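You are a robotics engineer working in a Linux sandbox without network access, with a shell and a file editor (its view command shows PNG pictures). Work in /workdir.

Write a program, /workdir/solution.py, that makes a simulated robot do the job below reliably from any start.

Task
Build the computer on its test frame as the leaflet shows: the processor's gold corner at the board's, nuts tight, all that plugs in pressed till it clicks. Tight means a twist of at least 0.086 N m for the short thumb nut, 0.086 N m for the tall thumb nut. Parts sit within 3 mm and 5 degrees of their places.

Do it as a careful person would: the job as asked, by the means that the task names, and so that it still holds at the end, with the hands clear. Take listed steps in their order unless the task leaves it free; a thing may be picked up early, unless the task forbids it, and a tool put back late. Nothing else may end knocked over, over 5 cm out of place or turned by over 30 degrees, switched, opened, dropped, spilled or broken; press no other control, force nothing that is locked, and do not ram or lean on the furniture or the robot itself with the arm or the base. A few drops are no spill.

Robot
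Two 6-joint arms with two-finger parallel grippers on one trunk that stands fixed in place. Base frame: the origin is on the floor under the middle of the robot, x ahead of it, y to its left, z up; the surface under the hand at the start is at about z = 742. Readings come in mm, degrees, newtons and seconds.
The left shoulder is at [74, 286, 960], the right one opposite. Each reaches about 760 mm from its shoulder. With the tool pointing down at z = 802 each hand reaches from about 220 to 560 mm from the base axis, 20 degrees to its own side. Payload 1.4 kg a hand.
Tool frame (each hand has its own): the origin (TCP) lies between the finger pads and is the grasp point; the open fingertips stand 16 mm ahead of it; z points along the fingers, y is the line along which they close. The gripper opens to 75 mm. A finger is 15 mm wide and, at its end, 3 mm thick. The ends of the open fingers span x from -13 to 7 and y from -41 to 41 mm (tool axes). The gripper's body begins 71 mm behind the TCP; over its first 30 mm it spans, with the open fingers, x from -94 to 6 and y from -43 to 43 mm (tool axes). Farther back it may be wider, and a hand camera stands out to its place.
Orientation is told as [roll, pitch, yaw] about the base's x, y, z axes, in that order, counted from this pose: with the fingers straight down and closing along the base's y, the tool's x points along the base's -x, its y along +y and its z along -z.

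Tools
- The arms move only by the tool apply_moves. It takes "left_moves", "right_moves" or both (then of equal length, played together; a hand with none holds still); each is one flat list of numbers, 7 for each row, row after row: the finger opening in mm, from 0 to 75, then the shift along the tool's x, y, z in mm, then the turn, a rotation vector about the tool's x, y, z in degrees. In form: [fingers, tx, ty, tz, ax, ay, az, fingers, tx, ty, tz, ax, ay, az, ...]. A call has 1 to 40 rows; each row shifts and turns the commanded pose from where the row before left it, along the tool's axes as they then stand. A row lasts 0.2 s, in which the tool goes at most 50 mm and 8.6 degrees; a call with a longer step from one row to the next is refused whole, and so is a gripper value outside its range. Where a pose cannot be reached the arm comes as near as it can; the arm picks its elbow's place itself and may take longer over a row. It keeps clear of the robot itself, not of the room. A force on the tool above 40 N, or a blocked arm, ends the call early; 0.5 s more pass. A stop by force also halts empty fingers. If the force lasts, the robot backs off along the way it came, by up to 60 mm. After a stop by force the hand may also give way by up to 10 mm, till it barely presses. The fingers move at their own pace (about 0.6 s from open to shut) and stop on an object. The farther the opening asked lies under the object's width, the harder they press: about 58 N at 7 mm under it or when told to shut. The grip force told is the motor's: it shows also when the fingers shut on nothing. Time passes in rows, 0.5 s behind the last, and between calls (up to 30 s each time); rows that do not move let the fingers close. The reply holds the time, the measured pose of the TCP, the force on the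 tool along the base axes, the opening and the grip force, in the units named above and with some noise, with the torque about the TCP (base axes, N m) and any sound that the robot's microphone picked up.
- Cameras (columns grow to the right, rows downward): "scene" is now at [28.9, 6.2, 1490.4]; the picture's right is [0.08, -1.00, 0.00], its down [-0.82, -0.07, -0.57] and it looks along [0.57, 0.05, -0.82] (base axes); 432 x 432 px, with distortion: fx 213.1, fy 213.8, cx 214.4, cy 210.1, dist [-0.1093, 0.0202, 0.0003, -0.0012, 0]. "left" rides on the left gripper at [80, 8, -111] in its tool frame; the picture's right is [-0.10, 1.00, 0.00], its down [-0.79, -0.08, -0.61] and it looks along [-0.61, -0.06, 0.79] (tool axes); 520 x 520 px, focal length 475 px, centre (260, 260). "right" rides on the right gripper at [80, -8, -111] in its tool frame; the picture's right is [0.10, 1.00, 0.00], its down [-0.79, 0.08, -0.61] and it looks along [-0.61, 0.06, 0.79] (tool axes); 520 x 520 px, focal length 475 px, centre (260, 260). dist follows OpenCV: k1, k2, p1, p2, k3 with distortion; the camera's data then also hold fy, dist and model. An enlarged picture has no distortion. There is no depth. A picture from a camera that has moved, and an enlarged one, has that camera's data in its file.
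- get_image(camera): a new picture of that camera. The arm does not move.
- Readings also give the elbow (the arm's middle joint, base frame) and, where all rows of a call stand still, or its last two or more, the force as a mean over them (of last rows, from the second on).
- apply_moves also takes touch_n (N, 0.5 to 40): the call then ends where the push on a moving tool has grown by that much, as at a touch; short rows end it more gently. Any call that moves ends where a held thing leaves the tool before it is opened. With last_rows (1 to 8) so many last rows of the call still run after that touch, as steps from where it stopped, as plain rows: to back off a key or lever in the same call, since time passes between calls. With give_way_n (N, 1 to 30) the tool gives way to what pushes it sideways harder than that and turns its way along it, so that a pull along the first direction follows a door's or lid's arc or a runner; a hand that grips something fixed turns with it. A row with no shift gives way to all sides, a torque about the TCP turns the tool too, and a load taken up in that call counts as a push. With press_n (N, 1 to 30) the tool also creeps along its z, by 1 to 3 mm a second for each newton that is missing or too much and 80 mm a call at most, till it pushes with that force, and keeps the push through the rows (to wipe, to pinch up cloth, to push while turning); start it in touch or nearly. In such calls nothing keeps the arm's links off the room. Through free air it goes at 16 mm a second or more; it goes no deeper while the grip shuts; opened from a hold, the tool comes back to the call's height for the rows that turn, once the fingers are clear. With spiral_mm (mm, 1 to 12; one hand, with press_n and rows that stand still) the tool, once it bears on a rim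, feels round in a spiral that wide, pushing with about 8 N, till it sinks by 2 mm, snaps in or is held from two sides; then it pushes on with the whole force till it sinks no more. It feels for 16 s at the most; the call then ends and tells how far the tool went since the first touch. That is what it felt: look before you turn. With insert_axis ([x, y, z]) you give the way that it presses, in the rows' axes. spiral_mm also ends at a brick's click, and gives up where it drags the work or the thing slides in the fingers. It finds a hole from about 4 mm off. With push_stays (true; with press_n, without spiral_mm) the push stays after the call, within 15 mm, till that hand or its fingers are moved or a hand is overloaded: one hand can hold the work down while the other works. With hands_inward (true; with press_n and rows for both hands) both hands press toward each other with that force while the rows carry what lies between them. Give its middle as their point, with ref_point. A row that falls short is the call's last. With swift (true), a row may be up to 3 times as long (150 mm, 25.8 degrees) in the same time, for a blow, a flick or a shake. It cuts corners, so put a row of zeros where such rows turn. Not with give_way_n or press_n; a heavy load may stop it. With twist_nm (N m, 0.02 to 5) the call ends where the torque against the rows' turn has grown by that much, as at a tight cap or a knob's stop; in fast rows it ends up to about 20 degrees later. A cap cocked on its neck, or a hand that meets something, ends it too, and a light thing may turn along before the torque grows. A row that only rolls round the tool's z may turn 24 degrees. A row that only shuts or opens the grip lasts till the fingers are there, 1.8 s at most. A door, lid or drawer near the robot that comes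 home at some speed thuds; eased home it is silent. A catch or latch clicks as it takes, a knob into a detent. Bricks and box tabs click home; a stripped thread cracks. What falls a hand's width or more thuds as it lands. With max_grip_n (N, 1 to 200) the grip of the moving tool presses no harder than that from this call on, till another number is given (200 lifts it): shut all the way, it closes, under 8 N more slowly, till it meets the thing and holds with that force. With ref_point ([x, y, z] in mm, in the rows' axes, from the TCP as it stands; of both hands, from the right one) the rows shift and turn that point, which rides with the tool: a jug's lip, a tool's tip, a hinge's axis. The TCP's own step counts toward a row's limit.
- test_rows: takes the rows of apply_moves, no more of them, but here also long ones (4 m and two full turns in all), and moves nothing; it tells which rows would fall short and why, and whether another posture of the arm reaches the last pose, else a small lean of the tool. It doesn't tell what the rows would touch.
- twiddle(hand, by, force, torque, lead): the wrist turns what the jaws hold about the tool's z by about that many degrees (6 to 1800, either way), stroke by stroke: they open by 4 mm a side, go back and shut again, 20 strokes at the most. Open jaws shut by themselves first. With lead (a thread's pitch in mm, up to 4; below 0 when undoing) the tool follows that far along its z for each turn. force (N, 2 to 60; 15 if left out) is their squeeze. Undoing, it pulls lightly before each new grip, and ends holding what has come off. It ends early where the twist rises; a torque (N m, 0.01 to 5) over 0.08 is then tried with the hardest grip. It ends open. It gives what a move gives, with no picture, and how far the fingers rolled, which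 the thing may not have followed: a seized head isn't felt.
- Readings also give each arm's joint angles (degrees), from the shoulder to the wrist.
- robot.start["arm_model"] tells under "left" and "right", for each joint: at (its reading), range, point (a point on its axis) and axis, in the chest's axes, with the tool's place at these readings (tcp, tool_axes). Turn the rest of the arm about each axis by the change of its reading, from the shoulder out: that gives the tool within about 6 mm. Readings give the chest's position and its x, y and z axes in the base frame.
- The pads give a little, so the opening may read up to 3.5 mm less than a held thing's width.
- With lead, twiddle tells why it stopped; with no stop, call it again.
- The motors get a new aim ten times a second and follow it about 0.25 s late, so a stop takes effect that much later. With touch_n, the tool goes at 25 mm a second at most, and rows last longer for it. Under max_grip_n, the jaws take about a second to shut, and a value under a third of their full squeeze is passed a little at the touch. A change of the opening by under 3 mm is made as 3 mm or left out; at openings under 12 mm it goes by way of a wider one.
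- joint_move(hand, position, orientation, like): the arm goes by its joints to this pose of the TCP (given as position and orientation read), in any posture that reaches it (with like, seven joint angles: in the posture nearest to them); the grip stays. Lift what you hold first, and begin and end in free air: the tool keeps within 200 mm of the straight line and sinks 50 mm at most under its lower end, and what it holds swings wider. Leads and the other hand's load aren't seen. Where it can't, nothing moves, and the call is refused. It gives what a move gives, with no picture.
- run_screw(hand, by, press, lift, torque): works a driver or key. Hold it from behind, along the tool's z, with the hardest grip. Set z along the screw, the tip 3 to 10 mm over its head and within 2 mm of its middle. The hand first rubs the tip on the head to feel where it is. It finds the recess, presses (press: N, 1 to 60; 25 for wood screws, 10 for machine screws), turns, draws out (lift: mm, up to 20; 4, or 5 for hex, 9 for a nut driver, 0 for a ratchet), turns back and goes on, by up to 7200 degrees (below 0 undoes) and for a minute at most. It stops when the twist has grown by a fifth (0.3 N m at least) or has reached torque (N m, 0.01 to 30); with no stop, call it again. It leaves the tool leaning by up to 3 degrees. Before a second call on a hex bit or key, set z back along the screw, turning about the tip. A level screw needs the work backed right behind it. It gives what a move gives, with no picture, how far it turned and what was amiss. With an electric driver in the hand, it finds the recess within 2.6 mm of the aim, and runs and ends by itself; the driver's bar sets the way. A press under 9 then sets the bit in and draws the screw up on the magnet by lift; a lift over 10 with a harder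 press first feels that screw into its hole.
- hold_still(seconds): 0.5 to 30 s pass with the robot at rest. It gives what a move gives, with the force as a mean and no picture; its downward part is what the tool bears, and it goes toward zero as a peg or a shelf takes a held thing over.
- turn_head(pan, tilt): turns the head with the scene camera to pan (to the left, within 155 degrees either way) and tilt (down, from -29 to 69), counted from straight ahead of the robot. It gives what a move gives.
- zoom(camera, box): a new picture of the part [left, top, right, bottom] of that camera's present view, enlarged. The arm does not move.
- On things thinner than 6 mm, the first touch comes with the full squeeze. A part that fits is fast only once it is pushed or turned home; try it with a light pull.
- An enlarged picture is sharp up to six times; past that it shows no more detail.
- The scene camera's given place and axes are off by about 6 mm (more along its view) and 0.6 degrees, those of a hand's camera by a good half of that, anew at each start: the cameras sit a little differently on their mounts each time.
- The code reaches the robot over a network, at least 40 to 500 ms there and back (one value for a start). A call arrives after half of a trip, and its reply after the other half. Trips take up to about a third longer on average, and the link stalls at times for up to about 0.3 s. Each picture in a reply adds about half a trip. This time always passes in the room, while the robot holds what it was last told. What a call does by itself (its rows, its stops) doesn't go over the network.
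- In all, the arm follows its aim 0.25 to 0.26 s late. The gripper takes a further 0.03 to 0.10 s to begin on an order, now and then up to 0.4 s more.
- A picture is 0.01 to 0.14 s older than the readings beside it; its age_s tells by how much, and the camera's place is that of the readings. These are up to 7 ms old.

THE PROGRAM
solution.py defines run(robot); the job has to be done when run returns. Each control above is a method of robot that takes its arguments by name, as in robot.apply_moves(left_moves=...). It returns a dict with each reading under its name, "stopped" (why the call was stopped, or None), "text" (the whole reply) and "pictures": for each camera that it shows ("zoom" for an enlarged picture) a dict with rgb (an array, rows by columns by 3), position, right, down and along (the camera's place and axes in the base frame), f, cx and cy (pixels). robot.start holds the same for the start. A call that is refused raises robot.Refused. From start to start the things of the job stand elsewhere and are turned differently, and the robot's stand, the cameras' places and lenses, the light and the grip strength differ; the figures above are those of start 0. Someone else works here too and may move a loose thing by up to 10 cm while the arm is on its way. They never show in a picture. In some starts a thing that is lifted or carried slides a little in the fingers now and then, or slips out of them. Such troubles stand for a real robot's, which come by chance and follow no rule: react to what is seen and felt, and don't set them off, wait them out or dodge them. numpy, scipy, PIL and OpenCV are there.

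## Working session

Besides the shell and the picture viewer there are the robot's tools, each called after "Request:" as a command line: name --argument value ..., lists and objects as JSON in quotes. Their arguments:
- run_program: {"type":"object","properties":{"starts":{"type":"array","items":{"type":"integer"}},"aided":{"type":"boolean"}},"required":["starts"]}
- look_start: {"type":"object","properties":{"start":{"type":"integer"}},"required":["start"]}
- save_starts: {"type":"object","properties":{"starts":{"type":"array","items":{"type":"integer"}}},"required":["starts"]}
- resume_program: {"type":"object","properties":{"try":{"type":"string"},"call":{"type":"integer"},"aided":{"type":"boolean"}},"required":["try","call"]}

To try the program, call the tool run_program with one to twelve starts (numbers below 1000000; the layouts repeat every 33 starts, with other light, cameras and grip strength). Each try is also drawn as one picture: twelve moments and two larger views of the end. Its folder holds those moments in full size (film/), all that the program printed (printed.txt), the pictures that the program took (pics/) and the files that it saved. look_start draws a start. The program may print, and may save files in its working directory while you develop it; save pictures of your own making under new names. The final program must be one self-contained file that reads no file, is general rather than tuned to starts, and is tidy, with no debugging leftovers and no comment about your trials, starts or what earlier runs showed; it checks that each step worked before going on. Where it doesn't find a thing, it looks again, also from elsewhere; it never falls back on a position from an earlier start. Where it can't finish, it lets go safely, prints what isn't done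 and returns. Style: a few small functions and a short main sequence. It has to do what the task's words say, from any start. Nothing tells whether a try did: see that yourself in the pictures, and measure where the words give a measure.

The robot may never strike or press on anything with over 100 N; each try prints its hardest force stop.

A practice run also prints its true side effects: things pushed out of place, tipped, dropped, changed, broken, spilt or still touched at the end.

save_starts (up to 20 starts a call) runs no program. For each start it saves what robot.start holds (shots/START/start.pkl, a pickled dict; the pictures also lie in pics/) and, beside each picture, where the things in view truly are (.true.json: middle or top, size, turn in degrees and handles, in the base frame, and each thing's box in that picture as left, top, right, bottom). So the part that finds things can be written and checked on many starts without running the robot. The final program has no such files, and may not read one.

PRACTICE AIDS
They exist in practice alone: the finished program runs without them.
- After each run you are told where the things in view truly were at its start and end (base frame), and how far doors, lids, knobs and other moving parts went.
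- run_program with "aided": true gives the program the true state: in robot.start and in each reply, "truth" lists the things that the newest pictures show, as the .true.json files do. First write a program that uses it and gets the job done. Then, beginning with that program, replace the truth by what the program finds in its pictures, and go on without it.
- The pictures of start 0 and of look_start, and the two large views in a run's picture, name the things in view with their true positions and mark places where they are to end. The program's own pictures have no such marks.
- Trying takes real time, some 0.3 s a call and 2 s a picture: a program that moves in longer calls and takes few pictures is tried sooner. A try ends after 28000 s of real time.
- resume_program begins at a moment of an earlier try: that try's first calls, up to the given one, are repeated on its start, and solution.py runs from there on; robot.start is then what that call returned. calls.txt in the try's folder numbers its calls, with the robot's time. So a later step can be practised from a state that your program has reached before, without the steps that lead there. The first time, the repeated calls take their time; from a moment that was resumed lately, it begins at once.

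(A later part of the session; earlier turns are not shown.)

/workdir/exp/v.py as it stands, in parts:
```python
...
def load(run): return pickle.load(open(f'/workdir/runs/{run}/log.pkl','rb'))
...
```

```bash
cd /workdir; cat src/80_skills.py src/90_main.py; cat exp/dev.py exp/build.py exp/r3.py
```

```text
# ---------------------------------------------------------------- taking parts, passing them on and setting them down

def only(bench, arm):
    """Gets the other arm out of this one's way."""
    for other in bench.arms:
        if other is not arm:
            other.park()


def outlooks(arm, points, heights, offsets, pitches):
    """Tool poses in which the arm's camera faces some points: the poses, their costs and the lines of sight."""
    poses = np.array([shift(*points.mean(0)) @ turn(z=yaw) @ turn(x=sway) @ turn(y=pitch) @ OVER @ shift(-ahead, 0, -back)
                      for yaw in range(0, 360, 15) for sway in (-30, 0, 30) for pitch in pitches for ahead, back in offsets])
    cost = reach_cost(arm, shift(z=-20) @ poses, heights, [75])
    poses, cost = poses[np.isfinite(cost)], cost[np.isfinite(cost)]
    eyes = (poses @ arm.camera.local)[:, :3, 3] - points.mean(0)
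    sight = points[:, None] + unit(eyes)[:, None, None] * np.arange(12, 200, 4)[:, None]
    return poses, cost + 4 * (heights.at(sight, 2) > sight[..., 2]).any(2).mean(1), eyes, sight


def viewpoints(bench, point, count, offsets=((10, 70), (-10, 130))):
    """An arm and tool poses from which its camera sees a point, from well different sides."""
    heights, found = bench.heights(*bench.arms), []
    for arm in bench.arms:
        poses, cost, eyes, _ = outlooks(arm, (point + 4 * Z)[None], heights, offsets, (-40, -20, 0, 20))
        if len(poses):
            cost, total, chosen = cost + norm(eyes, axis=1) / 60 + 3 * (.7 - unit(eyes)[:, 2]).clip(0), 0, []
            for _ in range(count):
                total, chosen = total + cost.min(), chosen + [poses[cost.argmin()]]
                cost = cost + 12 * (unit(eyes) @ unit(eyes[cost.argmin()]) - .4).clip(0)
            found.append((total, arm, chosen))
    if not found:
        raise Trouble('no hand can look there')
    return min(found, key=lambda f: f[0])[1:]


def post_watcher(bench, part, pose):
    """Sends the free hand to where it sees a held part at this pose from the side. Gives the arms that can then see it."""
    arm, tool = part.parent, pose @ inv(part.local)
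    other, points = next(other for other in bench.arms if other is not arm), apply(pose, part.kind.dots)
    points = points[np.argsort(points[:, 2])[np.linspace(0, len(points) // 2, 10).astype(int)]]
    poses, cost, eyes, sight = outlooks(other, points, bench.heights(part, *bench.arms), ((-70, 150), (-110, 220), (-160, 290)), (-45, -30, -15, 0))
    hidden = np.any([distance_to(solids, apply(inv(at), sight)) < 2 for solids, at in gripper(tool, arm.gap)], (0, 3))
    cost += 4 * hidden.mean(1) + norm(eyes, axis=1) / 200 + 4 * (unit(eyes) @ unit((tool @ arm.camera.local)[:3, 3] - points.mean(0))) ** 2
    other.opening = 75
    for k in np.argsort(cost)[:40]:
        way = np.array([other.pose_at(joints) for joints in other.route(poses[k])[::-3]])
        if apart((arm.shoulder, tool), (other.shoulder, way)).min() > 190 and clearance(tool[None], 75, way, 75, 7).min() > 45:
            note('  watcher', cost[k], eyes[k])
            other.travel(poses[k])
            bench.look(other)
            return other, arm
    return arm,


def inspect(bench, part):
    """Looks at a stray part from two sides and finds anew how it lies. Tells whether it is there."""
    middle, size, views = part.middle(), norm(np.ptp(part.kind.points, axis=0)), []
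    arm, poses = viewpoints(bench, middle, 2)
    only(bench, arm)
    arm.opening = 75
    for pose in poses:
        arm.travel(pose)
        bench.look(arm)
        views.append(bench.picture(arm, middle + (size / 2 + 18) * np.r_[np.eye(3), -np.eye(3)]))
    if not spot(bench, part, views, middle, 18):
        return False
    part.stray = False
    return bool(bench.world.observe(views[-1], arm.camera, part))


def find(bench, part):
    """Makes sure where a stray part is: where it was, else wherever the head or a hand sees it."""
    if part.solids and inspect(bench, part):
        return
    part.solids = None
    for arm in bench.arms:
        arm.park()
    view = bench.overview()
    bench.orient(view, bench.head)
    if spot(bench, part, [view]) and inspect(bench, part):
        return
    x, y, z = bench.table.place()
    points = grid(x + 70, x + MAT_DEPTH, y - MAT_WIDTH + 90, y, 160, z)
    for point in sorted(points, key=lambda point: norm(point - part.middle())):
        arm, poses = viewpoints(bench, point, 1, ((-50, 190), (-75, 240)))
        only(bench, arm)
        arm.opening = 75
        arm.travel(poses[0])
        if spot(bench, part, [bench.look(arm)], point, 150) and inspect(bench, part):
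            return
    raise Trouble(f'the {part.name} is not in sight')


def close_on(bench, part, hold):
    """Shuts the fingers on a part, which from then on moves with the hand."""
    arm = hold.arm
    arm.grip(0)
    if not hold.width - 3.6 < arm.gap < hold.width + 1.5 or arm.gap < 1:
        part.stray = not isinstance(part.parent, Arm)
        raise Trouble(f'the fingers missed the {part.name}')
    part.hand_to(arm)
    part.loosen((.3, 2, .3, 3, 1, 3), arm.pose(), arm.place())
    bench.world.impose(part, arm, arm.pose() @ inv(hold.tool), (50, .15, 50, .4, 50, .4), arm.pose() @ shift(z=8))
    arm.load = part


def take(bench, part, hold):
    """Picks a part up."""
    arm = hold.arm

    def grasp(height):
        return shift(z=height) @ part.pose() @ hold.tool

    only(bench, arm)
    arm.opening = opening_for(hold.width)
    tips = np.concatenate(hand_dots(arm.opening)[:2])
    above = 3 - bench.heights(*bench.arms).headroom(grasp(0)[None], tips, 6)[0].clip(max=0)
    arm.travel(grasp(above + 25))
    bench.look(arm)
    if not bench.examine(arm, part):
        part.stray = True
        raise Trouble(f'the {part.name} is not where it was')
    arm.glide(grasp(above))
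    bench.examine(arm, part)
    arm.reach(grasp(above), 2.5)
    arm.glide(grasp(0), free=False)
    bench.examine(arm, part)
    arm.reach(grasp(0), 1.5, free=False)
    note('  grasp off', step_to(grasp(0), arm.pose()))
    close_on(bench, part, hold)
    before = jacobian(arm.side, arm.joints) @ arm.bias
    arm.lift(45)
    note('  sag', jacobian(arm.side, arm.joints) @ arm.bias - before, jacobian(arm.side, arm.joints) @ arm.lead(Z, part.middle()) * 10)


def pass_on(bench, part, hold, meeting):
    """Passes a part from the hand that holds it to the other."""
    giver, taker = part.parent, hold.arm
    giver.travel(meeting @ inv(part.local))
    bench.examine(giver, part)
    taker.opening = opening_for(hold.width)
    taker.travel(part.pose() @ hold.tool @ shift(z=-100))
    for back in (45, 22, 0):
        taker.glide(part.pose() @ hold.tool @ shift(z=-back), free=back > 0)
        bench.examine(taker, part)
        bench.examine(giver, part)
    taker.reach(part.pose() @ hold.tool, 1.5, free=False)
    note("  pass off", step_to(part.pose() @ hold.tool, taker.pose()))
    close_on(bench, part, hold)
    giver.load = None
    giver.grip(opening_for(giver.gap + 1))
    giver.glide(giver.pose() @ shift(z=-100))
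    giver.park()


def let_go(bench, part, parent):
    """Opens the hand without a push on the part, which stays on the parent, and draws the hand up."""
    arm = part.parent
    arm.push(arm.pose(), -Z, part.place())
    part.hand_to(parent)
    part.loosen((.7, .7, .7, 1.5, 1.5, 1.5))
    arm.load = None
    arm.grip(opening_for(arm.gap + 1))
    arm.lift(50)


def set_down(bench, part, pose):
    arm = part.parent
    arm.travel(shift(z=25) @ pose @ inv(part.local))
    bench.look(arm)
    bench.examine(arm, part)
    arm.glide(shift(z=6) @ pose @ inv(part.local))
    arm.land([shift(z=-1) @ pose @ inv(part.local)], 2, part.middle())
    let_go(bench, part, None)
    part.loosen((2, 2, 1, 3, 3, 3))
    part.stray = not bench.examine(arm, part)


def fetch(bench, part, way):
    take(bench, part, way.holds[0])
    if way.meeting is not None:
        pass_on(bench, part, way.holds[1], way.meeting)


def clear_away(bench, part, move):
    """Sets a part down out of the way of the frame."""
    find(bench, part)
    part.level()
    planner = Planner(bench, part)
    rests = planner.rests([shift(*k * move) @ bench.frame.pose() for k in (.25, .5, .75, 1)])
    way = min((planner.direct(part.pose(), rest) for rest in rests), key=lambda way: way.cost, default=Way(np.inf))
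    if not np.isfinite(way.cost):
        raise Trouble(f'there is no place for the {part.name}')
    fetch(bench, part, way)
    set_down(bench, part, way.goal)


def draw_frame(bench, move):
    """Draws the frame over the mat with both hands, pulling the harder the more it lags."""
    frame, pair = bench.frame, handles(bench, move)
    note('handles', move, [(h.width, h.tool[:3, 3], round(180 - tilt_of(h.tool))) for h in pair])
    for arm, tool, width in pair:
        arm.opening = opening_for(width + 2)
        arm.travel(shift(z=45) @ frame.pose() @ tool)
        bench.look(arm)
        arm.glide(shift(z=20) @ frame.pose() @ tool)
        bench.look(arm)
        arm.reach(frame.pose() @ tool, 2, free=False)
    for arm in bench.arms:
        arm.grip(0)
    if not all(width - 4.5 < arm.gap < width + 2 for arm, _, width in pair):
        raise Trouble('the fingers missed the frame')
    starts, pulls = [arm.pose() for arm in bench.arms], [6 * unit(move) for _ in pair]
    for part in np.r_[np.linspace(0, 1, int(norm(move) / 20) + 2)[1:], 1, 1]:
        targets = [shift(*part * move) @ start for start in starts]
        bench.play({arm: np.linspace(arm.aim, arm.joints_at(target) + arm.bias + arm.lead(pull, apply(arm.pose(), TIP * Z)), 5)[1:]
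                    for arm, target, pull in zip(bench.arms, targets, pulls)})
        lags = [(apply(target, TIP * Z) - apply(arm.pose(), TIP * Z)) * [1, 1, 0] for arm, target in zip(bench.arms, targets)]
        pulls = [(pull + .05 * lag).clip(-13, 13) for pull, lag in zip(pulls, lags)]
        note('  lag', *lags, *pulls)
        if part == 1 and max(map(norm, lags)) < 5:
            break
    before, after = (np.array([apply(pose, TIP * Z) for pose in poses]) for poses in (starts, [arm.pose() for arm in bench.arms]))
    angle = np.degrees(np.arcsin(np.cross(unit(before[1] - before[0]), unit(after[1] - after[0]))[2]))
    frame.local = about(before.mean(0), np.r_[(after - before).mean(0)[:2], 0, 0, 0, angle]) @ frame.local
    frame.loosen((3, 3, .2, .05, .05, 1.5))
    for arm, _, width in pair:
        arm.push(arm.pose(), 0 * Z, None)
        arm.grip(opening_for(width + 2))
    for arm in bench.arms:
        arm.lift(60)
        bench.look(arm)


def bring_frame_near(bench):
    move = best_move(bench)
    if move.any():
        for part in bench.parts:
            if part.solids and not part.parent and swept(bench, part, move[None])[0]:
                clear_away(bench, part, move)
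        draw_frame(bench, move)


# ---------------------------------------------------------------- fitting parts

def insert(bench, part, parent, seat):
    """Lowers a held part into the mouth of its seat and, if it is one that plugs in, presses it till it clicks."""
    arm, entry = part.parent, part.kind.entry

    def tool(height):
        return parent.pose() @ shift(z=height) @ seat @ inv(part.local)

    def offset():
        return step_to(seat, inv(parent.pose()) @ part.pose())

    def watch():
        for watcher in watchers:
            bench.examine(watcher, part, apply(parent.pose() @ seat, grid(-25, 26, -25, 26, 50)))
        note('  off', offset())

    arm.travel(tool(entry + 20))
    bench.look(arm)
    watchers = post_watcher(bench, part, parent.pose() @ shift(z=entry + 4) @ seat)
    watch()
    for attempt in range(12):
        if attempt % 3 == 0:
            arm.glide(tool(entry + 5))
            watch()
            arm.reach(tool(entry + 3), 2.5)
        aside = apply(turn(z=137.5 * attempt), .3 * attempt ** .5 * X)
        over, under = (shift(*aside) @ tool(entry + height) for height in (2.5, -1.5))
        arm.land([over, over, under], 3, apply(part.pose(), 0 * Z))
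        note('  pecked', offset())
        part.loosen((.2, .1, .3, .2, .7, .2), arm.pose(), arm.place())
        parent.loosen((.2, .2, 0, 0, 0, .05))
        watch()
        if offset()[2] < entry - 1.5:
            break
    else:
        raise Trouble(f'the {part.name} did not go into its seat')
    if part.kind in (BOARD, SHORT_NUT, TALL_NUT, PROCESSOR):
        return watchers
    for force in (5, 10, 15, 20, 25, 30):
        reply = arm.push(tool(0), -force * Z, part.place())
        note('  pressed', force, offset(), arm.force)
        if 'snap' in reply['text']:
            break
    arm.push(arm.pose(), -Z, part.place())
    part.unsettle()
    watch()
    return watchers


def strokes_for(bench, part, pose):
    """An arm and the poses of its tool, against the nut's seat, through the best stroke that turns the nut clockwise."""
    heights, found = bench.heights(part, *bench.arms), []
    tools = np.array([shift(z=part.kind.points[:, 2].max() - 7 + TIP) @ turn(z=-a) @ OVER for a in np.arange(0, 360, 7.5)])
    for arm in bench.arms:
        cost = reach_cost(arm, pose @ tools, heights, [27])
        for count, first in itertools.product((6, 9, 13, 17, 21, 25), range(len(tools))):
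            chosen = (first + np.arange(count)) % len(tools)
            found.append((cost[chosen].max() + 30 / count, arm, tools[chosen]))
    cost, arm, tools = min(found, key=lambda f: f[0])
    note('  tighten', cost, arm.side, len(tools))
    if not np.isfinite(cost):
        raise Trouble(f'no hand can turn the {part.name}')
    return arm, tools


def tighten(bench, part, parent, seat):
    """Turns a nut down on its post, stroke by stroke, until it is so tight that the fingers slip on it."""
    arm, tools = strokes_for(bench, part, parent.pose() @ seat)

    def stroke(count, **stop):
        poses = parent.pose() @ seat @ tools[:count]
        arm.reach(poses[0], 1.5, free=False)
        arm.grip(0, max_grip_n=45)
        if not 12 < arm.gap < 18:
            raise Trouble(f'the fingers missed the {part.name}')
        reply = bench.play({arm: arm.steps(arm.led(arm.joints_at(poses[1:])))}, 'torque grew', **stop)
        turned = np.argmin([norm(step_to(pose, arm.pose())) for pose in poses])
        note('  stroke', turned, step_to(poses[turned], arm.pose())[:3])
        arm.grip(27, max_grip_n=200)
        arm.move(arm.joints_at(poses[turned::-1]), free=False)
        return reply['stopped']

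    only(bench, arm)
    arm.opening = 27
    arm.travel(shift(z=30) @ parent.pose() @ seat @ tools[0])
    bench.look(arm)
    arm.glide(shift(z=14) @ parent.pose() @ seat @ tools[0])
    for count in range(480 // len(tools)):
        if count % 4 == 0:
            bench.look(arm)
        if stroke(len(tools), twist_nm=.1) and not stroke(7) and stroke(6, twist_nm=.1):
            part.settle(parent, seat, (.3, .3, 1.5, .5, .5, .5))
            return arm.lift(40)
    raise Trouble(f'the {part.name} does not get tight')


# ---------------------------------------------------------------- the job

def bring(bench, part, goal):
    """Gets a part into a hand that can take it to the goal. Gives the goal, turned as suits that hand."""
    for _ in range(4):
        if part.stray:
            find(bench, part)
        part.level()
        way = Planner(bench, part).first_leg(goal)
        note('way', [(h.arm.side, h.width, h.tool[:3, 3], round(180 - tilt_of(part.pose() @ h.tool))) for h in way.holds], way.cost, way.goal[:3, 3])
        fetch(bench, part, way)
        if norm(way.goal[:3, 3] - goal[:3, 3]) < 1:
            return way.goal
        set_down(bench, part, way.goal)
    raise Trouble(f'the {part.name} does not come to hand')


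def mount(bench, part, parent, seat):
    """One step of the leaflet."""
    if not part.fitted:
        goal = parent.pose() @ seat
        turned = seat @ inv(goal) @ bring(bench, part, goal)
        watchers = insert(bench, part, parent, turned)
        let_go(bench, part, parent)
        for watcher in watchers:
            bench.examine(watcher, part, apply(parent.pose() @ seat, grid(-25, 26, -25, 26, 50)))
        note('  seated', step_to(turned, part.local))
        part.fitted = True
    if part.kind in (SHORT_NUT, TALL_NUT):
        tighten(bench, part, parent, seat)


def put_aside(bench, part):
    """Sets down a part that is in a hand."""
    arm, planner = part.parent, Planner(bench, part)
    poses = np.array([pose for rest in planner.rests() for pose in rest @ part.kind.turns])
    cost = reach_cost(arm, poses @ inv(part.local), planner.heights, [opening_for(arm.gap + 1)])
    if not np.isfinite(cost.min()):
        raise Trouble(f'there is no place for the {part.name}')
    only(bench, arm)
    set_down(bench, part, poses[cost.argmin()])


def recover(bench):
    """After some trouble, gets both hands free and empty."""
    for arm in bench.arms:
        part = arm.load
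        if part and (arm.gap < 1 or part.parent is not arm):
            if part.parent is arm:
                part.hand_to(None)
                part.solids, part.stray = None, True
            arm.load = None
        if not arm.load:
            arm.grip(max(opening_for(arm.gap + 1), arm.opening), max_grip_n=200)
        if arm.place()[2] < 900:
            arm.lift(40)
    for arm in bench.arms:
        if arm.load:
            put_aside(bench, arm.load)


def persist(action, bench, *arguments):
    """Does something, and tries again after trouble."""
    for attempt in range(4):
        try:
            if attempt:
                recover(bench)
            return action(bench, *arguments)
        except Trouble as trouble:
            note('TROUBLE', trouble)
            last = trouble
    raise last


# ================= development shim (not part of the final program)
import pickle, time, traceback, base64, zlib, io, sys
np.set_printoptions(precision=1, suppress=True, linewidth=250)
class DEV: calls=0; seen=[]; trace=open('trace.txt','w'); now=0; truth={}; bench=None
def note(*a):
    print('%d t%.0f'%(DEV.calls,DEV.now),*[round(x,2) if isinstance(x,float) else x for x in a],file=DEV.trace,flush=True)
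_call=Bench.call
def _logged(self,name,**k):
    DEV.calls+=1; r=_call(self,name,**k); DEV.now=r.get('time_s',DEV.now)
    if 'left_position' in r:
        extra=[l for l in r['text'].split('\n') if l and not l.startswith(('time_s','left_','right_','chest','head'))]
        arms=[a for a in self.arms if a.side+'_moves' in k or k.get('hand')==a.side]
        note('   .',name[:5],*['%s n%d p%s F%s g%.1f d%s'%(a.side[0],len(k.get(a.side+'_moves',[]))//7,a.place(),a.force,a.gap,a.aim-a.joints) if 0 else '%s n%d p%s F%s g%.1f'%(a.side[0],len(k.get(a.side+'_moves',[]))//7,a.place(),a.force,a.gap) for a in arms],*extra)
    for t in r.get('truth') or []: DEV.truth.setdefault(t['name'],[]).append((DEV.calls,t))
    return r
Bench.call=_logged
_picture=Bench.picture
def _pic(self,*a,**k):
    v=_picture(self,*a,**k); v.call=DEV.calls; return v
Bench.picture=_pic
_observe=World.observe
def _obs(self,view,camera,thing,*a,**k):
    things=[thing]
    before=inv(camera.pose())@things[0].pose(); t=time.time(); s=_observe(self,view,camera,thing,*a,**k)
    after=inv(camera.pose())@things[0].pose(); step=step_to(camera.pose()@before,camera.pose()@after)
    note('   ~',getattr(view,'call',0),things[0].name,s if s is None else round(float(s),2),step,'%.1fs'%(time.time()-t))
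    DEV.seen.append(dict(call=getattr(view,'call',0),name=things[0].name,support=s,camera=camera.pose(),poses=[(t.name,t.pose()) for t in self.things if t.solids],hands=[(t.pose(),t.gap) for t in self.things if isinstance(t,Hand)],pose=things[0].pose()))
    return s
World.observe=_obs
def save_state(bench,tag):
    th=bench.world.things; ix={id(t):i for i,t in enumerate(th)}
    st=dict(calls=DEV.calls,doubt=bench.world.doubt,lenses={n:{k:v for k,v in l.items() if k!='rgb'} for n,l in bench.lenses.items()},
        things=[{k:(('T',ix[id(v)]) if isinstance(v,Thing) else v) for k,v in vars(t).items() if k not in('world','bench','kind','solids','states')}|{'has':bool(t.solids)} for t in th],
        extra={k:v for k,v in vars(bench).items() if isinstance(v,(int,float,str,bool))})
    pickle.dump(st,open('state_%s.pkl'%tag,'wb')); note('STATE',tag)
def restore_state(robot,st):
    robot.start.setdefault('pictures',{}); bench=Bench(robot); th=bench.world.things; bench.lenses=st['lenses']; bench.world.doubt=st['doubt'].copy(); DEV.calls=st['calls']; vars(bench).update(st['extra'])
    shapes={'table':TABLE,'frame':FRAME,'left tray':LEFT_TRAY,'right tray':RIGHT_TRAY,'chest':CHEST}
    for t,d in zip(th,st['things']):
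        for k,v in d.items():
            if k=='has': t.solids=(t.kind.solids if isinstance(t,Part) else shapes[t.name]) if v else None
            else: setattr(t,k,th[v[1]] if isinstance(v,tuple) and v[0]=='T' else v)
    return bench
def finish():
    pickle.dump(dict(seen=DEV.seen,truth=DEV.truth),open('seen.pkl','wb'))
# build.py script.py [run tag]  -> solution.py (dev build; with a saved state embedded for resume)
import sys,glob,base64,zlib,pickle
s=''.join(open(f).read() for f in sorted(glob.glob('/workdir/src/[0-9]*.py')))
if len(sys.argv)>1:
    s+=open('/workdir/exp/dev.py').read()+'\nSTATE=None\n'
    if len(sys.argv)>2:
        raw=open(f'/workdir/runs/{sys.argv[2]}/state_{sys.argv[3]}.pkl','rb').read(); print('resume at call',pickle.loads(raw)['calls'])
        s+='STATE=pickle.loads(zlib.decompress(base64.b64decode(%r))); TAG=%r\n'%(base64.b64encode(zlib.compress(raw)).decode(),sys.argv[3])
    s+=open(sys.argv[1]).read()
compile(s,'solution.py','exec'); open('/workdir/solution.py','w').write(s)
SKIP=globals().get('SKIP',())
def run(robot):
    try:
        if STATE: bench=restore_state(robot,STATE); first=int(TAG)
        else:
            bench=Bench(robot); survey(bench); save_state(bench,'s'); first=0
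            persist(bring_frame_near,bench)
        for i,(kind,on_board,seat) in list(enumerate(STEPS))[first:]:
            note('STEP',i,kind.name); save_state(bench,str(i))
            part=next(p for p in bench.parts if p.kind is kind and not p.fitted)
            try: persist(mount,bench,part,bench.board if on_board else bench.frame,seat)
            except Trouble as e:
                note('FAILED',i,e); print(i,str(e)[:70])
                if i==0: break
                recover(bench); part.fitted=True
            finish()
        for arm in bench.arms: arm.park()
    except Exception:
        print(traceback.format_exc()[-400:])
    finish()
```

```bash
cd /workdir; nproc; free -g | head -2; ls exp runs shots | tr '\n' ' '; echo; cat exp/fake.py exp/off.py exp/t_spot.py exp/t_survey.py; cat exp/v.py
```

```text
2
               total        used        free      shared  buff/cache   available
Mem:               3           0           3           0           0           3
exp: base.py build.py dev.py e1.py e2.py e3.py e4.py e5.py e6.py ed.py fake.py fing.pkl lay0.pkl lay1.pkl lay10.pkl lay11.pkl lay2.pkl lay3.pkl lay4.pkl lay5.pkl lay6.pkl lay7.pkl lay8.pkl lay9.pkl ltray.pkl mod1.py mod2.py mv.py off.py par.sh pk.py poses.pkl r1.py r2.py r3.py r4.py r5.py rtray.pkl scam.pkl show.py sum.py t_plan.py t_spot.py t_survey.py t_survey.sh te.py tr.sh tt.py u.py v.py  runs: 002_start1 003_start0 004_start0 005_start0 006_start0 006_start1 006_start10 006_start11 006_start2 006_start3 006_start4 006_start5 006_start6 006_start7 006_start8 006_start9 007_start0 008_start0 009_start2 010_start4 011_start4 012_start0 012_start4 013_start0 014_start0 014_start2 015_start0 015_start7 015_start9 016_start0 016_start4 016_start7 017_start0 018_start0 019_start0 020_start0 021_start0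 021_start4 021_start7 021_start9  shots: 0 1 10 11 12 13 14 15 16 17 18 19 2 3 4 5 6 7 8 9 
def truth(s):
    out={}
    for n in('scene','left','right'):
        for t in json.load(open(f'/workdir/shots/{s}/pics/000_{n}.true.json'))['things']:
            l=out.setdefault(t['name'],[])
            if not any(norm(np.array(t['centre'])-u['centre'])<3 for u in l): l.append(t)
    return out
def surveyed(s):
    R=pickle.load(open(f'/workdir/runs/006_start{s}/survey.pkl','rb')); pics=[r['pictures']['zoom'] for r in R[1:]]
    class Fake:
        start=globals()['start'](s)
        def turn_head(self,**k): return {}
        def get_image(self,camera): return R[0]
    b=Bench(Fake())
    for a in b.arms:
        a.take(shift(150,520*SIDE[a.side],1000)@turn(z=40*SIDE[a.side])@OVER); a.aim=a.joints
    def ov(): b.view=mosaic(pics,b.head.pose()); return b.view
    b.overview=ov; survey(b); return b
def laid(s):
    L=pickle.load(open(f'/workdir/exp/lay{s}.pkl','rb'))
    class Fake: start=globals()['start'](s)
    b=Bench(Fake())
    for a in b.arms:
        a.take(shift(150,520*SIDE[a.side],1000)@turn(z=40*SIDE[a.side])@OVER); a.aim=a.joints
    for t,sol,P in zip((b.table,b.frame,*b.trays),(TABLE,FRAME,LEFT_TRAY,RIGHT_TRAY),(L['table'],L['frame'],*L['trays'])): t.solids=sol; t.local=P
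    for i,(p,P) in enumerate(zip(b.parts,L['parts'])):
        if P is not None: p.put(None,P,(1,)*6,stray=i>=12)
    return b
# offline bench from a saved state, with views of a run
exec(open('/workdir/exp/v.py').read())
def note(*a): pass
def bench_at(run,tag):
    st=pickle.load(open(f'/workdir/runs/{run}/state_{tag}.pkl','rb'))
    class Fake: start=globals()['start'](0)
    bench=Bench(Fake()); th=bench.world.things; bench.lenses=st['lenses']; bench.world.doubt=st['doubt'].copy()
    for t,d in zip(th,st['things']):
        for k,v in d.items():
            if k=='has': t.solids=(t.kind.solids if isinstance(t,Part) else SHAPES[t.name]) if v else None
            else: setattr(t,k,th[v[1]] if isinstance(v,tuple) and v[0]=='T' else v)
    return bench
def camera_at(run,call):
    C=[int(l.split()[0]) for l in open(f'/workdir/runs/{run}/calls.txt') if l.split()[-1] in('zoom','get_image')]
    F=sorted(glob.glob(f'/workdir/runs/{run}/pics/*.png'),key=lambda f:int(os.path.basename(f).split('_')[0]))
    return F[C.index(call)-len(C)]
def view_in(bench,run,call,gap=75):
    v=viewat(run,call); arm=min(bench.arms,key=lambda a:min(1e3*(not np.isfinite(strain(joints_for(a.side,v.told@inv(MOUNT[a.side]))))),1e3)+(a.side!=side_of(run,call)))
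    arm=bench.arms[side_of(run,call)=='right']; arm.take(v.told@inv(MOUNT[arm.side])); arm.gap=gap; v.pose=arm.camera.pose(); v.arm=arm; return v
def side_of(run,call):
    v=viewat(run,call); best=None
    for l in open(f'/workdir/runs/{run}/trace.txt'):
        w=l.split()
        if len(w)>5 and w[2]=='.' and int(w[0])<call:
            import re
            for s,p in re.findall(r' ([lr]) n\d+ p\[(.*?)\]',l): 
                best=best or {}; best[s]=np.array(p.split(),float)
    return {'l':'left','r':'right'}[min(best,key=lambda s:norm(best[s]-(v.told@inv(MOUNT['left']))[:3,3]))]
exec(open('/workdir/exp/off.py').read())
CASES=[('021_start0',11,'tall',[1183,1186],None),('021_start0',14,'power',[1508,1511],None),('021_start4',9,'finned',[621,624],None),('021_start9',9,'finned',[724,727],None),
 ('021_start9',3,'proc',[343,346],None),('021_start7',3,'proc',[457,460],None),('021_start9',11,'tall',[1278,1281],None),('021_start0',4,'beep',[489,492],(568,185,748)),('021_start0',4,'beep',[458,461],None),
 ('021_start9',14,'power',[1550,1553],None),('021_start4',14,'power',[1294,1297],None),('021_start9',15,'solid',[1797,1800],None)]
_seek=seek
def seek(*a,**k):
    global FOUND
    FOUND=_seek(*a,**k); return FOUND
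ims=[]
for n,(run,tag,name,calls,near) in enumerate(CASES):
    if sys.argv[1:] and str(n) not in sys.argv[1:]: continue
    b=bench_at(run,tag); part=next(p for p in b.parts if p.name.startswith(name) and not p.fitted)
    near=part.middle() if near is None else np.array(near,float); views=[]
    for c in calls:
        w=view_in(b,run,c-1); b.orient(w,w.arm.camera); views.append(view_in(b,run,c))
    FOUND=[]; t=time.time(); ok=spot(b,part,views,near,18)
    print(n,name,ok,'%.1fs'%(time.time()-t),near,[round(float(f[0]),2) for f in FOUND[:6]])
    for v in views: ims.append(draw(v,[(part.kind.solids,FOUND[0][1])] if FOUND else [],size=225,spacing=8))
sheet(ims,6)
exec(open('exp/v.py').read()); exec(open('exp/fake.py').read())
_spot=spot
def spot(b,p,*a):
    t=time.time(); b.found=[(0,np.eye(4))]; r=_spot(b,p,*a); m,P=b.found[0]
    rival=max([f for f,Q in b.found if norm(apply(Q,p.kind.middle)-apply(P,p.kind.middle))>15]+[0]); alt=max([f for f,Q in b.found if norm(apply(Q,p.kind.middle)-apply(P,p.kind.middle))<=15 and Q[:3,2]@P[:3,2]<.7]+[0])
    b.note=getattr(b,'note','')+'%s %.2f/%.2f/%.2f t%.0f %.0fs| '%(p.name[:5],m,alt,rival,tilt_of(P),time.time()-t)
    b.ims=getattr(b,'ims',[])+[draw(b.view,[(p.kind.solids,P)],flip=False,crop=(b.view.project(apply(P,p.kind.middle))[0],int(norm(np.ptp(p.kind.points,axis=0))*1.3+35)),size=150,spacing=5)]
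    return r
for s in map(int,sys.argv[1:]):
    b=surveyed(s); print(s,b.note,flush=True); cv2.imwrite('/tmp/s%d.png'%s,np.hstack(b.ims))
# offline helpers on top of the src files
import sys,pickle,glob,time,json,os
sys.path.insert(0,'/workdir/exp')
for _f in sorted(glob.glob('/workdir/src/[1-8]*.py')): exec(compile(open(_f).read(),_f,'exec'))
np.set_printoptions(precision=2,suppress=True,linewidth=200)
def load(run): return pickle.load(open(f'/workdir/runs/{run}/log.pkl','rb'))
def start(s): return pickle.load(open(f'/workdir/shots/{s}/start.pkl','rb'))
def pose_rpy(p,o):
    M=shift(*p); M[:3,:3]=Rotation.from_euler('xyz',o,degrees=True).as_matrix()@np.diag([-1.,1,-1]); return M
def logviews(run):
    out=[]
    for i,e in enumerate(load(run)):
        if e['name'] in('get_image','zoom') and e['args']['camera']!='scene':
            v=View(list(e['r']['pictures'].values())[0]); v.side=e['args']['camera']; s=e['state']; v.raw=list(e['r']['pictures'].values())[0]['rgb']
            v.gap=s[v.side+'_finger_gap']; v.q=np.array(s[v.side+'_joint angles'])[[0,1,3,4,5,6]]; v.i=i; v.zoomed=e['name']=='zoom'; v.run=run
            v.key=(run,out[-1].key[1] if v.zoomed else i); out.append(v)
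    return out
def synth(v,scene,step=1):
    u=np.stack(np.meshgrid(np.arange(0,v.size[0],step),np.arange(0,v.size[1],step)),-1).astype(float)
    return cast(v,scene,u.reshape(-1,2))[2].reshape(u.shape[0],-1,3).clip(0,255).astype(np.uint8)
def draw(v,bodies,others=(),k=2,flip=True,crop=None,gamma=.75,spacing=4,size=None):
    im=getattr(v,'raw',v.rgb); im=(255*(np.float32(im)/255)**gamma).astype(np.uint8)[...,::-1]
    p=v.project(outline(v,bodies,others,spacing)[0])[0] if bodies else np.zeros((0,2))
    x0,y0,w=0,0,int(v.size[0])
    if crop is not None:
        c,w=crop; x0,y0=[int(np.clip(a-w/2,0,n-w)) for a,n in zip(c,v.size)]
    if size: k=size/w
    im=np.ascontiguousarray(im[y0:y0+w,x0:x0+w]); im=cv2.resize(im,(int(round(im.shape[1]*k)),int(round(im.shape[0]*k))),interpolation=cv2.INTER_CUBIC)
    for q in (p-[x0,y0]+.5)*k-.5: cv2.circle(im,tuple(int(a*16) for a in q),12,(255,0,255),-1,cv2.LINE_AA,4)
    return np.ascontiguousarray(im[::-1,::-1]) if flip else im
def sheet(ims,cols,path='/tmp/m.png'):
    ims=list(ims)
    while len(ims)%cols: ims.append(ims[0]*0)
    cv2.imwrite(path,np.vstack([np.hstack(ims[i:i+cols]) for i in range(0,len(ims),cols)]))
class Light:
    def __init__(s,points,colour): s.points=np.array(points,float); s.colour=colour
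    def moved(s,pose): return Light(apply(pose,s.points),s.colour)
def light(build,*a):
    global Solid
    keep,Solid=Solid,Light
    try: return build(*a)
    finally: Solid=keep
def adjust(build,P,sig,views,bodies_of,group_of,group_pose,group_sig,reaches=(6,4,3,3),others_of=lambda v:[],spacing=5):
    """build(P)->dict name->solids; bodies_of(v)->[(name,pose)] in the group frame; v.pose = group_pose[g] @ v.base"""
    names=[k for k in P if sig(k)>0]; P0=dict(P); P=dict(P); G=sorted(set(map(group_of,views))); n=len(names); tot={g:np.zeros(6) for g in G}
    for reach in reaches:
        M=build(P); pts={k:np.concatenate([s.points for s in m]) for k,m in M.items()}
        D={k:np.zeros(p.shape+(n,)) for k,p in pts.items()}; E={}
        for j,nm in enumerate(names):
            for k,m in light(build,{**P,nm:P[nm]+.01}).items(): D[k][...,j]=(np.concatenate([s.points for s in m])-pts[k])/.01
        for k,m in M.items(): E[k]=np.concatenate([s.edges+o for s,o in zip(m,np.cumsum([0]+[len(s.points) for s in m]))])
        data=[]
        for v in views:
            g=group_of(v); v.pose=group_pose[g]@v.base; bl=bodies_of(v)
            for bi,(k,pose) in enumerate(bl):
                p,nr,col,kn=outline(v,[(M[k],pose)],[(M[a],b) for j,(a,b) in enumerate(bl) if j!=bi]+others_of(v),spacing)
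                if len(p)<3: continue
                l=apply(inv(pose),p); A,B=pts[k][E[k][:,0]],pts[k][E[k][:,1]]; d=B-A
                t=(((l[:,None]-A)*d).sum(2)/(d*d).sum(1)).clip(0,1); e=norm(A+t[...,None]*d-l[:,None],axis=2).argmin(1); t=t[np.arange(len(e)),e][:,None,None]
                dp=(1-t)*D[k][E[k][e,0]]+t*D[k][E[k][e,1]]
                s=slopes(v,p,nr,v.pose[:3,3]); off,q=edge_evidence(v,v.project(p)[0],nr,col,kn,reach)
                data.append((G.index(g),np.c_[np.einsum('ni,nij->nj',s[:,:3]@pose[:3,:3],dp),-s],off,q))
        x=np.zeros(n+6*len(G)); pr=np.r_[[1/sig(k)**2 for k in names],np.tile(1/np.square(group_sig),len(G))]; x0=np.r_[[P[k]-P0[k] for k in names],np.concatenate([tot[g] for g in G])]
        for width in np.geomspace(reach*.6,1,5):
            H=np.diag(pr); b=-pr*x0; sup=[]
            for gi,J,off,q in data:
                ix=np.r_[:n,n+6*gi:n+6*gi+6]; w=q/(1+((off-(J@x[ix])[:,None])/width)**2)**2; be=w.argmax(1); r=np.arange(len(be)); w=w[r,be]
                W=J.T*w/(width**2*max(2,len(w)/80)); H[np.ix_(ix,ix)]+=W@J; b[ix]+=W@off[r,be]; sup.append(w)
            x=np.linalg.solve(H,b)
        for j,k in enumerate(names): P[k]+=x[j]
        done=set()
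        for v in views:
            g=group_of(v)
            if g in done: continue
            done.add(g); i=G.index(g); s=x[n+6*i:n+6*i+6]; group_pose[g]=about(v.pose[:3,3],s)@group_pose[g]; tot[g]+=s
        print('support %.3f'%np.concatenate(sup).mean(),end=' ')
    for v in views: v.pose=group_pose[group_of(v)]@v.base
    sd=np.sqrt(np.diag(inv(H))[:n]); print('\n'+' '.join('%s=%.2f(%.2f)'%(k,P[k],s) for k,s in zip(names,sd)))
    return P,tot
def rectify(views,M,xr,yr,s,grid=20,z=0):
    Xg,Yg=np.meshgrid(np.arange(xr[0],xr[1],1/s),np.arange(yr[1],yr[0],-1/s)); P=apply(M,np.stack([Xg,Yg,Xg*0+z],-1)); st=[]
    for v in views:
        u,d=v.project(P); m=v.shows(u)&(d>30)&(d<450)
        if hasattr(v,'hand'):
            k=cv2.dilate((synth(v,v.hand,4)[...,0]>0).astype(np.uint8),np.ones((7,7))); m&=read_at(k,u/4)==0
        im=read_at(v.rgb,u); im[~m]=np.nan; st.append(im)
    import warnings; warnings.simplefilter('ignore'); can=np.nan_to_num(np.nanmedian(st,0)).astype(np.uint8)[...,::-1].copy()
    for x in np.arange(np.ceil(xr[0]/grid)*grid,xr[1],grid):
        cv2.putText(can,'%d'%x,(int((x-xr[0])*s)-10,12),0,.4,(0,0,255),1)
        for y in np.arange(np.ceil(yr[0]/grid)*grid,yr[1],grid): cv2.circle(can,(int(round((x-xr[0])*s)),int(round((yr[1]-y)*s))),1,(255,0,255),-1)
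    for y in np.arange(np.ceil(yr[0]/grid)*grid,yr[1],grid): cv2.putText(can,'%d'%y,(0,int((yr[1]-y)*s)+4),0,.4,(0,0,255),1)
    return can
def plot(series,w=900,h=170,title=''):
    im=np.full((h,w,3),255,np.uint8); series=[np.asarray(s,float) for s in series]; lo,hi=min(s.min() for s in series),max(s.max() for s in series); n=max(map(len,series))
    for s,c in zip(series,[(200,0,0),(0,0,220),(0,150,0),(0,0,0),(200,0,200),(0,160,200)]):
        p=np.c_[40+np.arange(len(s))*(w-45)/max(n-1,1),h-8-(s-lo)/(hi-lo+1e-9)*(h-16)]; cv2.polylines(im,[np.int32(p*16)],False,c,1,cv2.LINE_AA,4)
    cv2.putText(im,'%.1f %s'%(hi,title),(0,14),0,.45,(0,0,0),1); cv2.putText(im,'%.1f'%lo,(0,h-4),0,.45,(0,0,0),1); im[-1]=150; return im
def seen(run): return pickle.load(open(f'/workdir/runs/{run}/seen.pkl','rb'))
SHAPES={k.name:k.solids for k,_,_ in STEPS}|{'table':TABLE,'frame':FRAME,'left tray':LEFT_TRAY,'right tray':RIGHT_TRAY,'chest':CHEST}
def viewat(run,call):
    C=[int(l.split()[0]) for l in open(f'/workdir/runs/{run}/calls.txt') if l.split()[-1] in('zoom','get_image')]
    F=sorted(glob.glob(f'/workdir/runs/{run}/pics/*.png'),key=lambda f:int(os.path.basename(f).split('_')[0]))
    call=max(c for c in C if c<=call); f=F[C.index(call)-len(C)]; j=json.load(open(f[:-4]+'.json')); j=j.get('camera',j) if isinstance(j.get('camera'),dict) else j
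    rgb=cv2.imread(f)[...,::-1]; v=View({**j,'rgb':rgb}); v.raw=rgb; return v
def shot(run,call,names=None,size=520,crop=None,marks=True):
    call=max(int(l.split()[0]) for l in open(f"/workdir/runs/{run}/calls.txt") if l.split()[-1] in("zoom","get_image") and int(l.split()[0])<=call); v=viewat(run,call); e=[e for e in seen(run)['seen'] if e['call']==call]
    if not e or not marks: return draw(v,[],size=size,crop=crop)
    e=e[-1]; v.pose=e['camera']; hands=[b for P,g in e['hands'] for b in gripper(P,g)]
    B=[(SHAPES[n],P) for n,P in e['poses'] if n not in('table','chest') and (names is None or n in names)]; O=[(SHAPES[n],P) for n,P in e['poses'] if names is not None and n not in names]
    im=draw(v,B+(hands if names is None else []),O+(hands if names is not None else []),size=size,crop=crop,spacing=6); cv2.putText(im,str(call),(4,16),0,.55,(0,255,255),2); return im
```

```bash
cd /workdir; for s in 0 4 7 9; do echo == $s; awk '/STEP/{step=$0} /snap/{print step; }' runs/021_start$s/trace.txt | awk '{printf "%s %s %s; ", $4,$5,$6}'; echo; grep -h "STEP" runs/021_start$s/trace.txt | awk '{printf "%s:%s ", $4,$2}'; echo; done; grep -h -o "stopped.*\|heard.*\|row .*" runs/021_start*/trace.txt | sed 's/[0-9.]\+/N/g' | cut -c1-260 | sort | uniq -c | sort -rn | head -20
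```

```text
== 0
5 wireless card; 6 coin cell; 7 memory module; 8 memory module; 12 cooler fan; 15 solid state; 16 solid state; 17 boot stick; 
0:t77 1:t140 2:t528 3:t1021 4:t1058 5:t1419 6:t1470 7:t1522 8:t1577 9:t1630 10:t1706 11:t2228 12:t2834 13:t2895 14:t2953 15:t3643 16:t3691 17:t3742 18:t3794 
== 4
4 beeper ; 5 wireless card; 7 memory module; 8 memory module; 12 cooler fan; 16 solid state; 
0:t143 1:t186 2:t578 3:t891 4:t925 5:t1023 6:t1084 7:t1153 8:t1205 9:t1260 10:t1667 11:t2213 12:t2545 13:t2614 14:t2673 15:t3333 16:t3385 17:t3436 
== 7
4 beeper ; 
0:t95 1:t145 2:t581 3:t1036 4:t1657 5:t1761 6:t1827 
== 9
4 beeper ; 5 wireless card; 6 coin cell; 7 memory module; 8 memory module; 16 solid state; 17 boot stick; 18 aerial ; 
0:t122 1:t166 2:t311 3:t659 4:t1252 5:t1353 6:t1414 7:t1477 8:t1532 9:t1584 10:t2154 11:t2702 12:t3123 13:t3173 14:t3230 15:t3761 16:t4177 17:t4225 18:t4278 19:t4408 
     28 stopped in row N (left hand): the torque grew by the amount asked; the commanded pose is now the measured one
     23 heard: snap
      6 stopped in row N (left hand): the held thing left the tool; the commanded pose is now the measured one
      5 stopped in row N (right hand): the held thing left the tool; the commanded pose is now the measured one
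      5 row N (row N: the arm would meet the robot's body; short by N mm and N degrees) left joints allow a turn about the tool's z of: [N, -N]
      2 stopped in row N (right hand): the arm was blocked; the commanded pose is now the measured one
      1 heard: thud stopped in row N (right hand): the held thing left the tool; the commanded pose is now the measured one
```

```bash
cd /workdir; for s in 0 4 7 9; do echo == $s; awk '/STEP/{step=$4" "$5} /left the tool|blocked/{print step, $1, $2, $5,$6,$7,$8,$9,$10,$11,$12,$13,$14, $17,$18,$19} /TROUBLE|FAILED/{print "      ",step,$1, substr($0,index($0,$3),70)}' runs/021_start$s/trace.txt | cut -c1-150; done; tail -3 runs/021_start0/calls.txt; cat runs/021_start0/printed.txt | tail; python - <<'E'
import json
j=json.load(open('/workdir/shots/13/pics/000_scene.true.json'))
for t in j['things'][:30]: print({k:v for k,v in t.items() if k!='box'})
E
```

```text
== 0
       2 short 344 TROUBLE the fingers missed the short thumb nut
2 short 399 t990 l n6 p[348.5 27. 801.6] F[-0.9 -0.3 -0.4] g0.0 left a turn about
2 short 399 t990 in row 2 (left hand): the held thing left the commanded pose is
       2 short 399 TROUBLE stopped in row 2 (left hand): the held thing left the tool; th
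       4 beeper 464 TROUBLE the beeper is not where it was
       4 beeper 580 TROUBLE the beeper did not go into its seat
10 tall 1153 t2195 l n10 p[473.4 63.6 825.5] F[ 0.6 -0.5 0.1] g0.0 allow a turn
10 tall 1153 t2195 in row 10 (left hand): the held thing left the commanded pose is
       10 tall 1153 TROUBLE stopped in row 10 (left hand): the held thing left the tool; t
       11 tall 1250 TROUBLE the tall thumb nut is not in sight
       14 power 1575 TROUBLE the power supply is not in sight
       14 power 1641 TROUBLE the power supply is not in sight
       14 power 1707 TROUBLE the power supply is not in sight
       14 power 1773 TROUBLE the power supply is not in sight
       14 power 1773 FAILED 14 the power supply is not in sight
18 aerial 1934 t3869 r n4 p[519. 186.5 872.6] F[-5.4 -5.5 0.8] g7.4 right a turn about
18 aerial 1934 t3869 in row 4 (right hand): the arm was blocked; the is now the
       18 aerial 1934 TROUBLE stopped in row 4 (right hand): the arm was blocked; the comman
       18 aerial 1937 TROUBLE there is no place for the aerial
       18 aerial 1938 TROUBLE there is no place for the aerial
       18 aerial 1939 TROUBLE there is no place for the aerial
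       18 aerial 1939 FAILED 18 there is no place for the aerial
== 4
       9 finned 703 TROUBLE the finned cooler is not in sight
       14 power 1361 TROUBLE the power supply is not in sight
       14 power 1421 TROUBLE the power supply is not in sight
       14 power 1481 TROUBLE the power supply is not in sight
       14 power 1541 TROUBLE the power supply is not in sight
       14 power 1541 FAILED 14 the power supply is not in sight
       17 boot 1645 TROUBLE a pose was out of reach
       17 boot 1646 TROUBLE a pose was out of reach
       17 boot 1647 TROUBLE a pose was out of reach
       17 boot 1648 TROUBLE a pose was out of reach
       17 boot 1648 FAILED 17 a pose was out of reach
== 7
       1 short 93 TROUBLE the fingers missed the short thumb nut
       2 short 401 TROUBLE the fingers missed the short thumb nut
       2 short 417 TROUBLE the fingers missed the short thumb nut
3 processor 451 t1047 l n4 p[352.9 230. 794.7] F[ 0.4 0.1 -0.4] g0.0 allow a turn
3 processor 451 t1047 in row 2 (left hand): the held thing left the commanded pose is
       3 processor 451 TROUBLE stopped in row 2 (left hand): the held thing left the tool; th
       3 processor 504 TROUBLE the processor is not in sight
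       3 processor 566 TROUBLE the processor is not in sight
       3 processor 628 TROUBLE the processor is not in sight
       3 processor 628 FAILED 3 the processor is not in sight
       6 coin 774 TROUBLE the coin cell did not go into its seat
       6 coin 776 TROUBLE there is no place for the coin cell
       6 coin 778 TROUBLE there is no place for the coin cell
       6 coin 780 TROUBLE there is no place for the coin cell
       6 coin 780 FAILED 6 there is no place for the coin cell
== 9
       1 short 162 TROUBLE the fingers missed the short thumb nut
       1 short 173 TROUBLE the fingers missed the short thumb nut
       1 short 183 TROUBLE the fingers missed the short thumb nut
       1 short 192 TROUBLE the fingers missed the short thumb nut
       1 short 192 FAILED 1 the fingers missed the short thumb nut
       3 processor 337 TROUBLE the fingers missed the processor
       3 processor 396 TROUBLE the processor is not in sight
       3 processor 454 TROUBLE the processor is not in sight
       3 processor 515 TROUBLE the processor is not in sight
       3 processor 515 FAILED 3 the processor is not in sight
       9 finned 783 TROUBLE the finned cooler is not in sight
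9 finned 820 t1831 r n4 p[ 346.7 -311.9 825.6] F[-0.2 0.1 0.3] g0.0 allow a turn
9 finned 820 t1831 in row 4 (right hand): the held thing left the commanded pose is
       9 finned 820 TROUBLE stopped in row 4 (right hand): the held thing left the tool; t
       9 finned 879 TROUBLE the finned cooler is not in sight
       9 finned 937 TROUBLE the finned cooler is not in sight
       9 finned 937 FAILED 9 the finned cooler is not in sight
       11 tall 1284 TROUBLE the tall thumb nut is not where it was
       11 tall 1296 TROUBLE the tall thumb nut is not where it was
       14 power 1607 TROUBLE the power supply is not in sight
       14 power 1663 TROUBLE the power supply is not in sight
       14 power 1719 TROUBLE the power supply is not in sight
       14 power 1775 TROUBLE the power supply is not in sight
       14 power 1775 FAILED 14 the power supply is not in sight
15 solid 1791 t3781 r n4 p[ 652. -192. 879.4] F[3.7 0.8 1.5] g0.0 allow a turn
15 solid 1791 t3781 in row 4 (right hand): the held thing left the commanded pose is
       15 solid 1791 TROUBLE stopped in row 4 (right hand): the held thing left the tool; t
       15 solid 1838 TROUBLE the solid state drive is not in sight
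       15 solid 1884 TROUBLE the solid state drive is not in sight
       15 solid 1930 TROUBLE the solid state drive is not in sight
       15 solid 1930 FAILED 15 the solid state drive is not in sight
18 aerial 2016 t4306 r n23 p[639.4 -66.9 893.4] F[1.2 0.1 0. ] g0.0 allow a turn
18 aerial 2016 t4306 in row 12 (right hand): the held thing left the commanded pose is
       18 aerial 2016 TROUBLE stopped in row 12 (right hand): the held thing left the tool; 
       19 aerial 2089 TROUBLE the aerial is not where it was
       19 aerial 2186 TROUBLE the aerial is not in sight
       19 aerial 2270 TROUBLE the aerial is not in sight
       19 aerial 2352 TROUBLE the aerial is not in sight
       19 aerial 2352 FAILED 19 the aerial is not in sight
1938 3873.2 s apply_moves
1939 3874.6 s apply_moves
1940 3876.1 s apply_moves
  File "solution.py", line 1888, in run
    recover(bench); part.fitted=True
    ~~~~~~~^^^^^^^
  File "solution.py", line 1811, in recover
    put_aside(bench, arm.load)
    ~~~~~~~~~^^^^^^^^^^^^^^^^^
  File "solution.py", line 1791, in put_aside
    raise Trouble(f'there is no place for the {part.name}')
<run_path>.Trouble: there is no place for the aerial

{'name': 'test frame', 'centre': [431.0, -15.0, 758.0], 'size': [310.0, 220.0, 33.0], 'yaw': 2.0, 'tilt': 0, 'foot_top_z': [742.0, 775.0]}
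{'name': 'main board', 'centre': [510.0, 252.0, 779.0], 'size': [170.0, 170.0, 35.0], 'yaw': -90.0, 'tilt': 0, 'foot_top_z': [762.0, 797.0]}
{'name': 'processor', 'centre': [280.0, 197.0, 758.0], 'size': [38.0, 38.0, 4.0], 'yaw': 0.0, 'tilt': 0, 'foot_top_z': [756.0, 760.0]}
{'name': 'finned cooler', 'centre': [269.0, -246.0, 765.0], 'size': [58.0, 106.0, 35.0], 'yaw': -94.0, 'tilt': 0, 'foot_top_z': [748.0, 783.0]}
{'name': 'power supply', 'centre': [440.0, -404.0, 788.0], 'size': [40.0, 150.0, 81.0], 'yaw': -90.0, 'tilt': 0, 'foot_top_z': [748.0, 829.0]}
{'name': 'short thumb nut', 'centre': [224.0, 353.0, 750.0], 'size': [16.0, 16.0, 20.0], 'yaw': -101.0, 'tilt': 90, 'foot_top_z': [742.0, 758.0]}
{'name': 'tall thumb nut', 'centre': [373.0, 377.0, 748.0], 'size': [16.0, 16.0, 42.0], 'yaw': 111.0, 'tilt': 85, 'foot_top_z': [736.0, 761.0]}
{'name': 'memory module', 'centre': [425.0, -242.0, 766.0], 'size': [6.0, 133.0, 37.0], 'yaw': -90.0, 'tilt': 2, 'foot_top_z': [748.0, 785.0]}
{'name': 'solid state drive', 'centre': [570.0, -243.0, 798.0], 'size': [7.0, 70.0, 100.0], 'yaw': -90.0, 'tilt': 0, 'foot_top_z': [748.0, 848.0]}
{'name': 'aerial', 'centre': [585.0, -348.0, 802.0], 'size': [12.0, 12.0, 108.0], 'yaw': -90.0, 'tilt': 0, 'foot_top_z': [748.0, 856.0]}
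{'name': 'short thumb nut', 'centre': [234.0, 231.0, 750.0], 'size': [16.0, 16.0, 20.0], 'yaw': 49.0, 'tilt': 90, 'foot_top_z': [742.0, 758.0]}
{'name': 'tall thumb nut', 'centre': [374.0, 268.0, 755.0], 'size': [16.0, 16.0, 42.0], 'yaw': 86.0, 'tilt': 84, 'foot_top_z': [745.0, 765.0]}
{'name': 'memory module', 'centre': [425.0, -284.0, 766.0], 'size': [6.0, 133.0, 37.0], 'yaw': -90.0, 'tilt': 2, 'foot_top_z': [748.0, 785.0]}
{'name': 'solid state drive', 'centre': [570.0, -288.0, 798.0], 'size': [7.0, 70.0, 100.0], 'yaw': -90.0, 'tilt': 0, 'foot_top_z': [748.0, 848.0]}
{'name': 'graphics card', 'centre': [425.0, -331.0, 782.0], 'size': [15.0, 130.0, 69.0], 'yaw': -90.0, 'tilt': 3, 'foot_top_z': [747.0, 817.0]}
{'name': 'cooler fan', 'centre': [446.0, -184.0, 749.0], 'size': [60.0, 60.0, 15.0], 'yaw': 72.0, 'tilt': 0, 'foot_top_z': [742.0, 757.0]}
```

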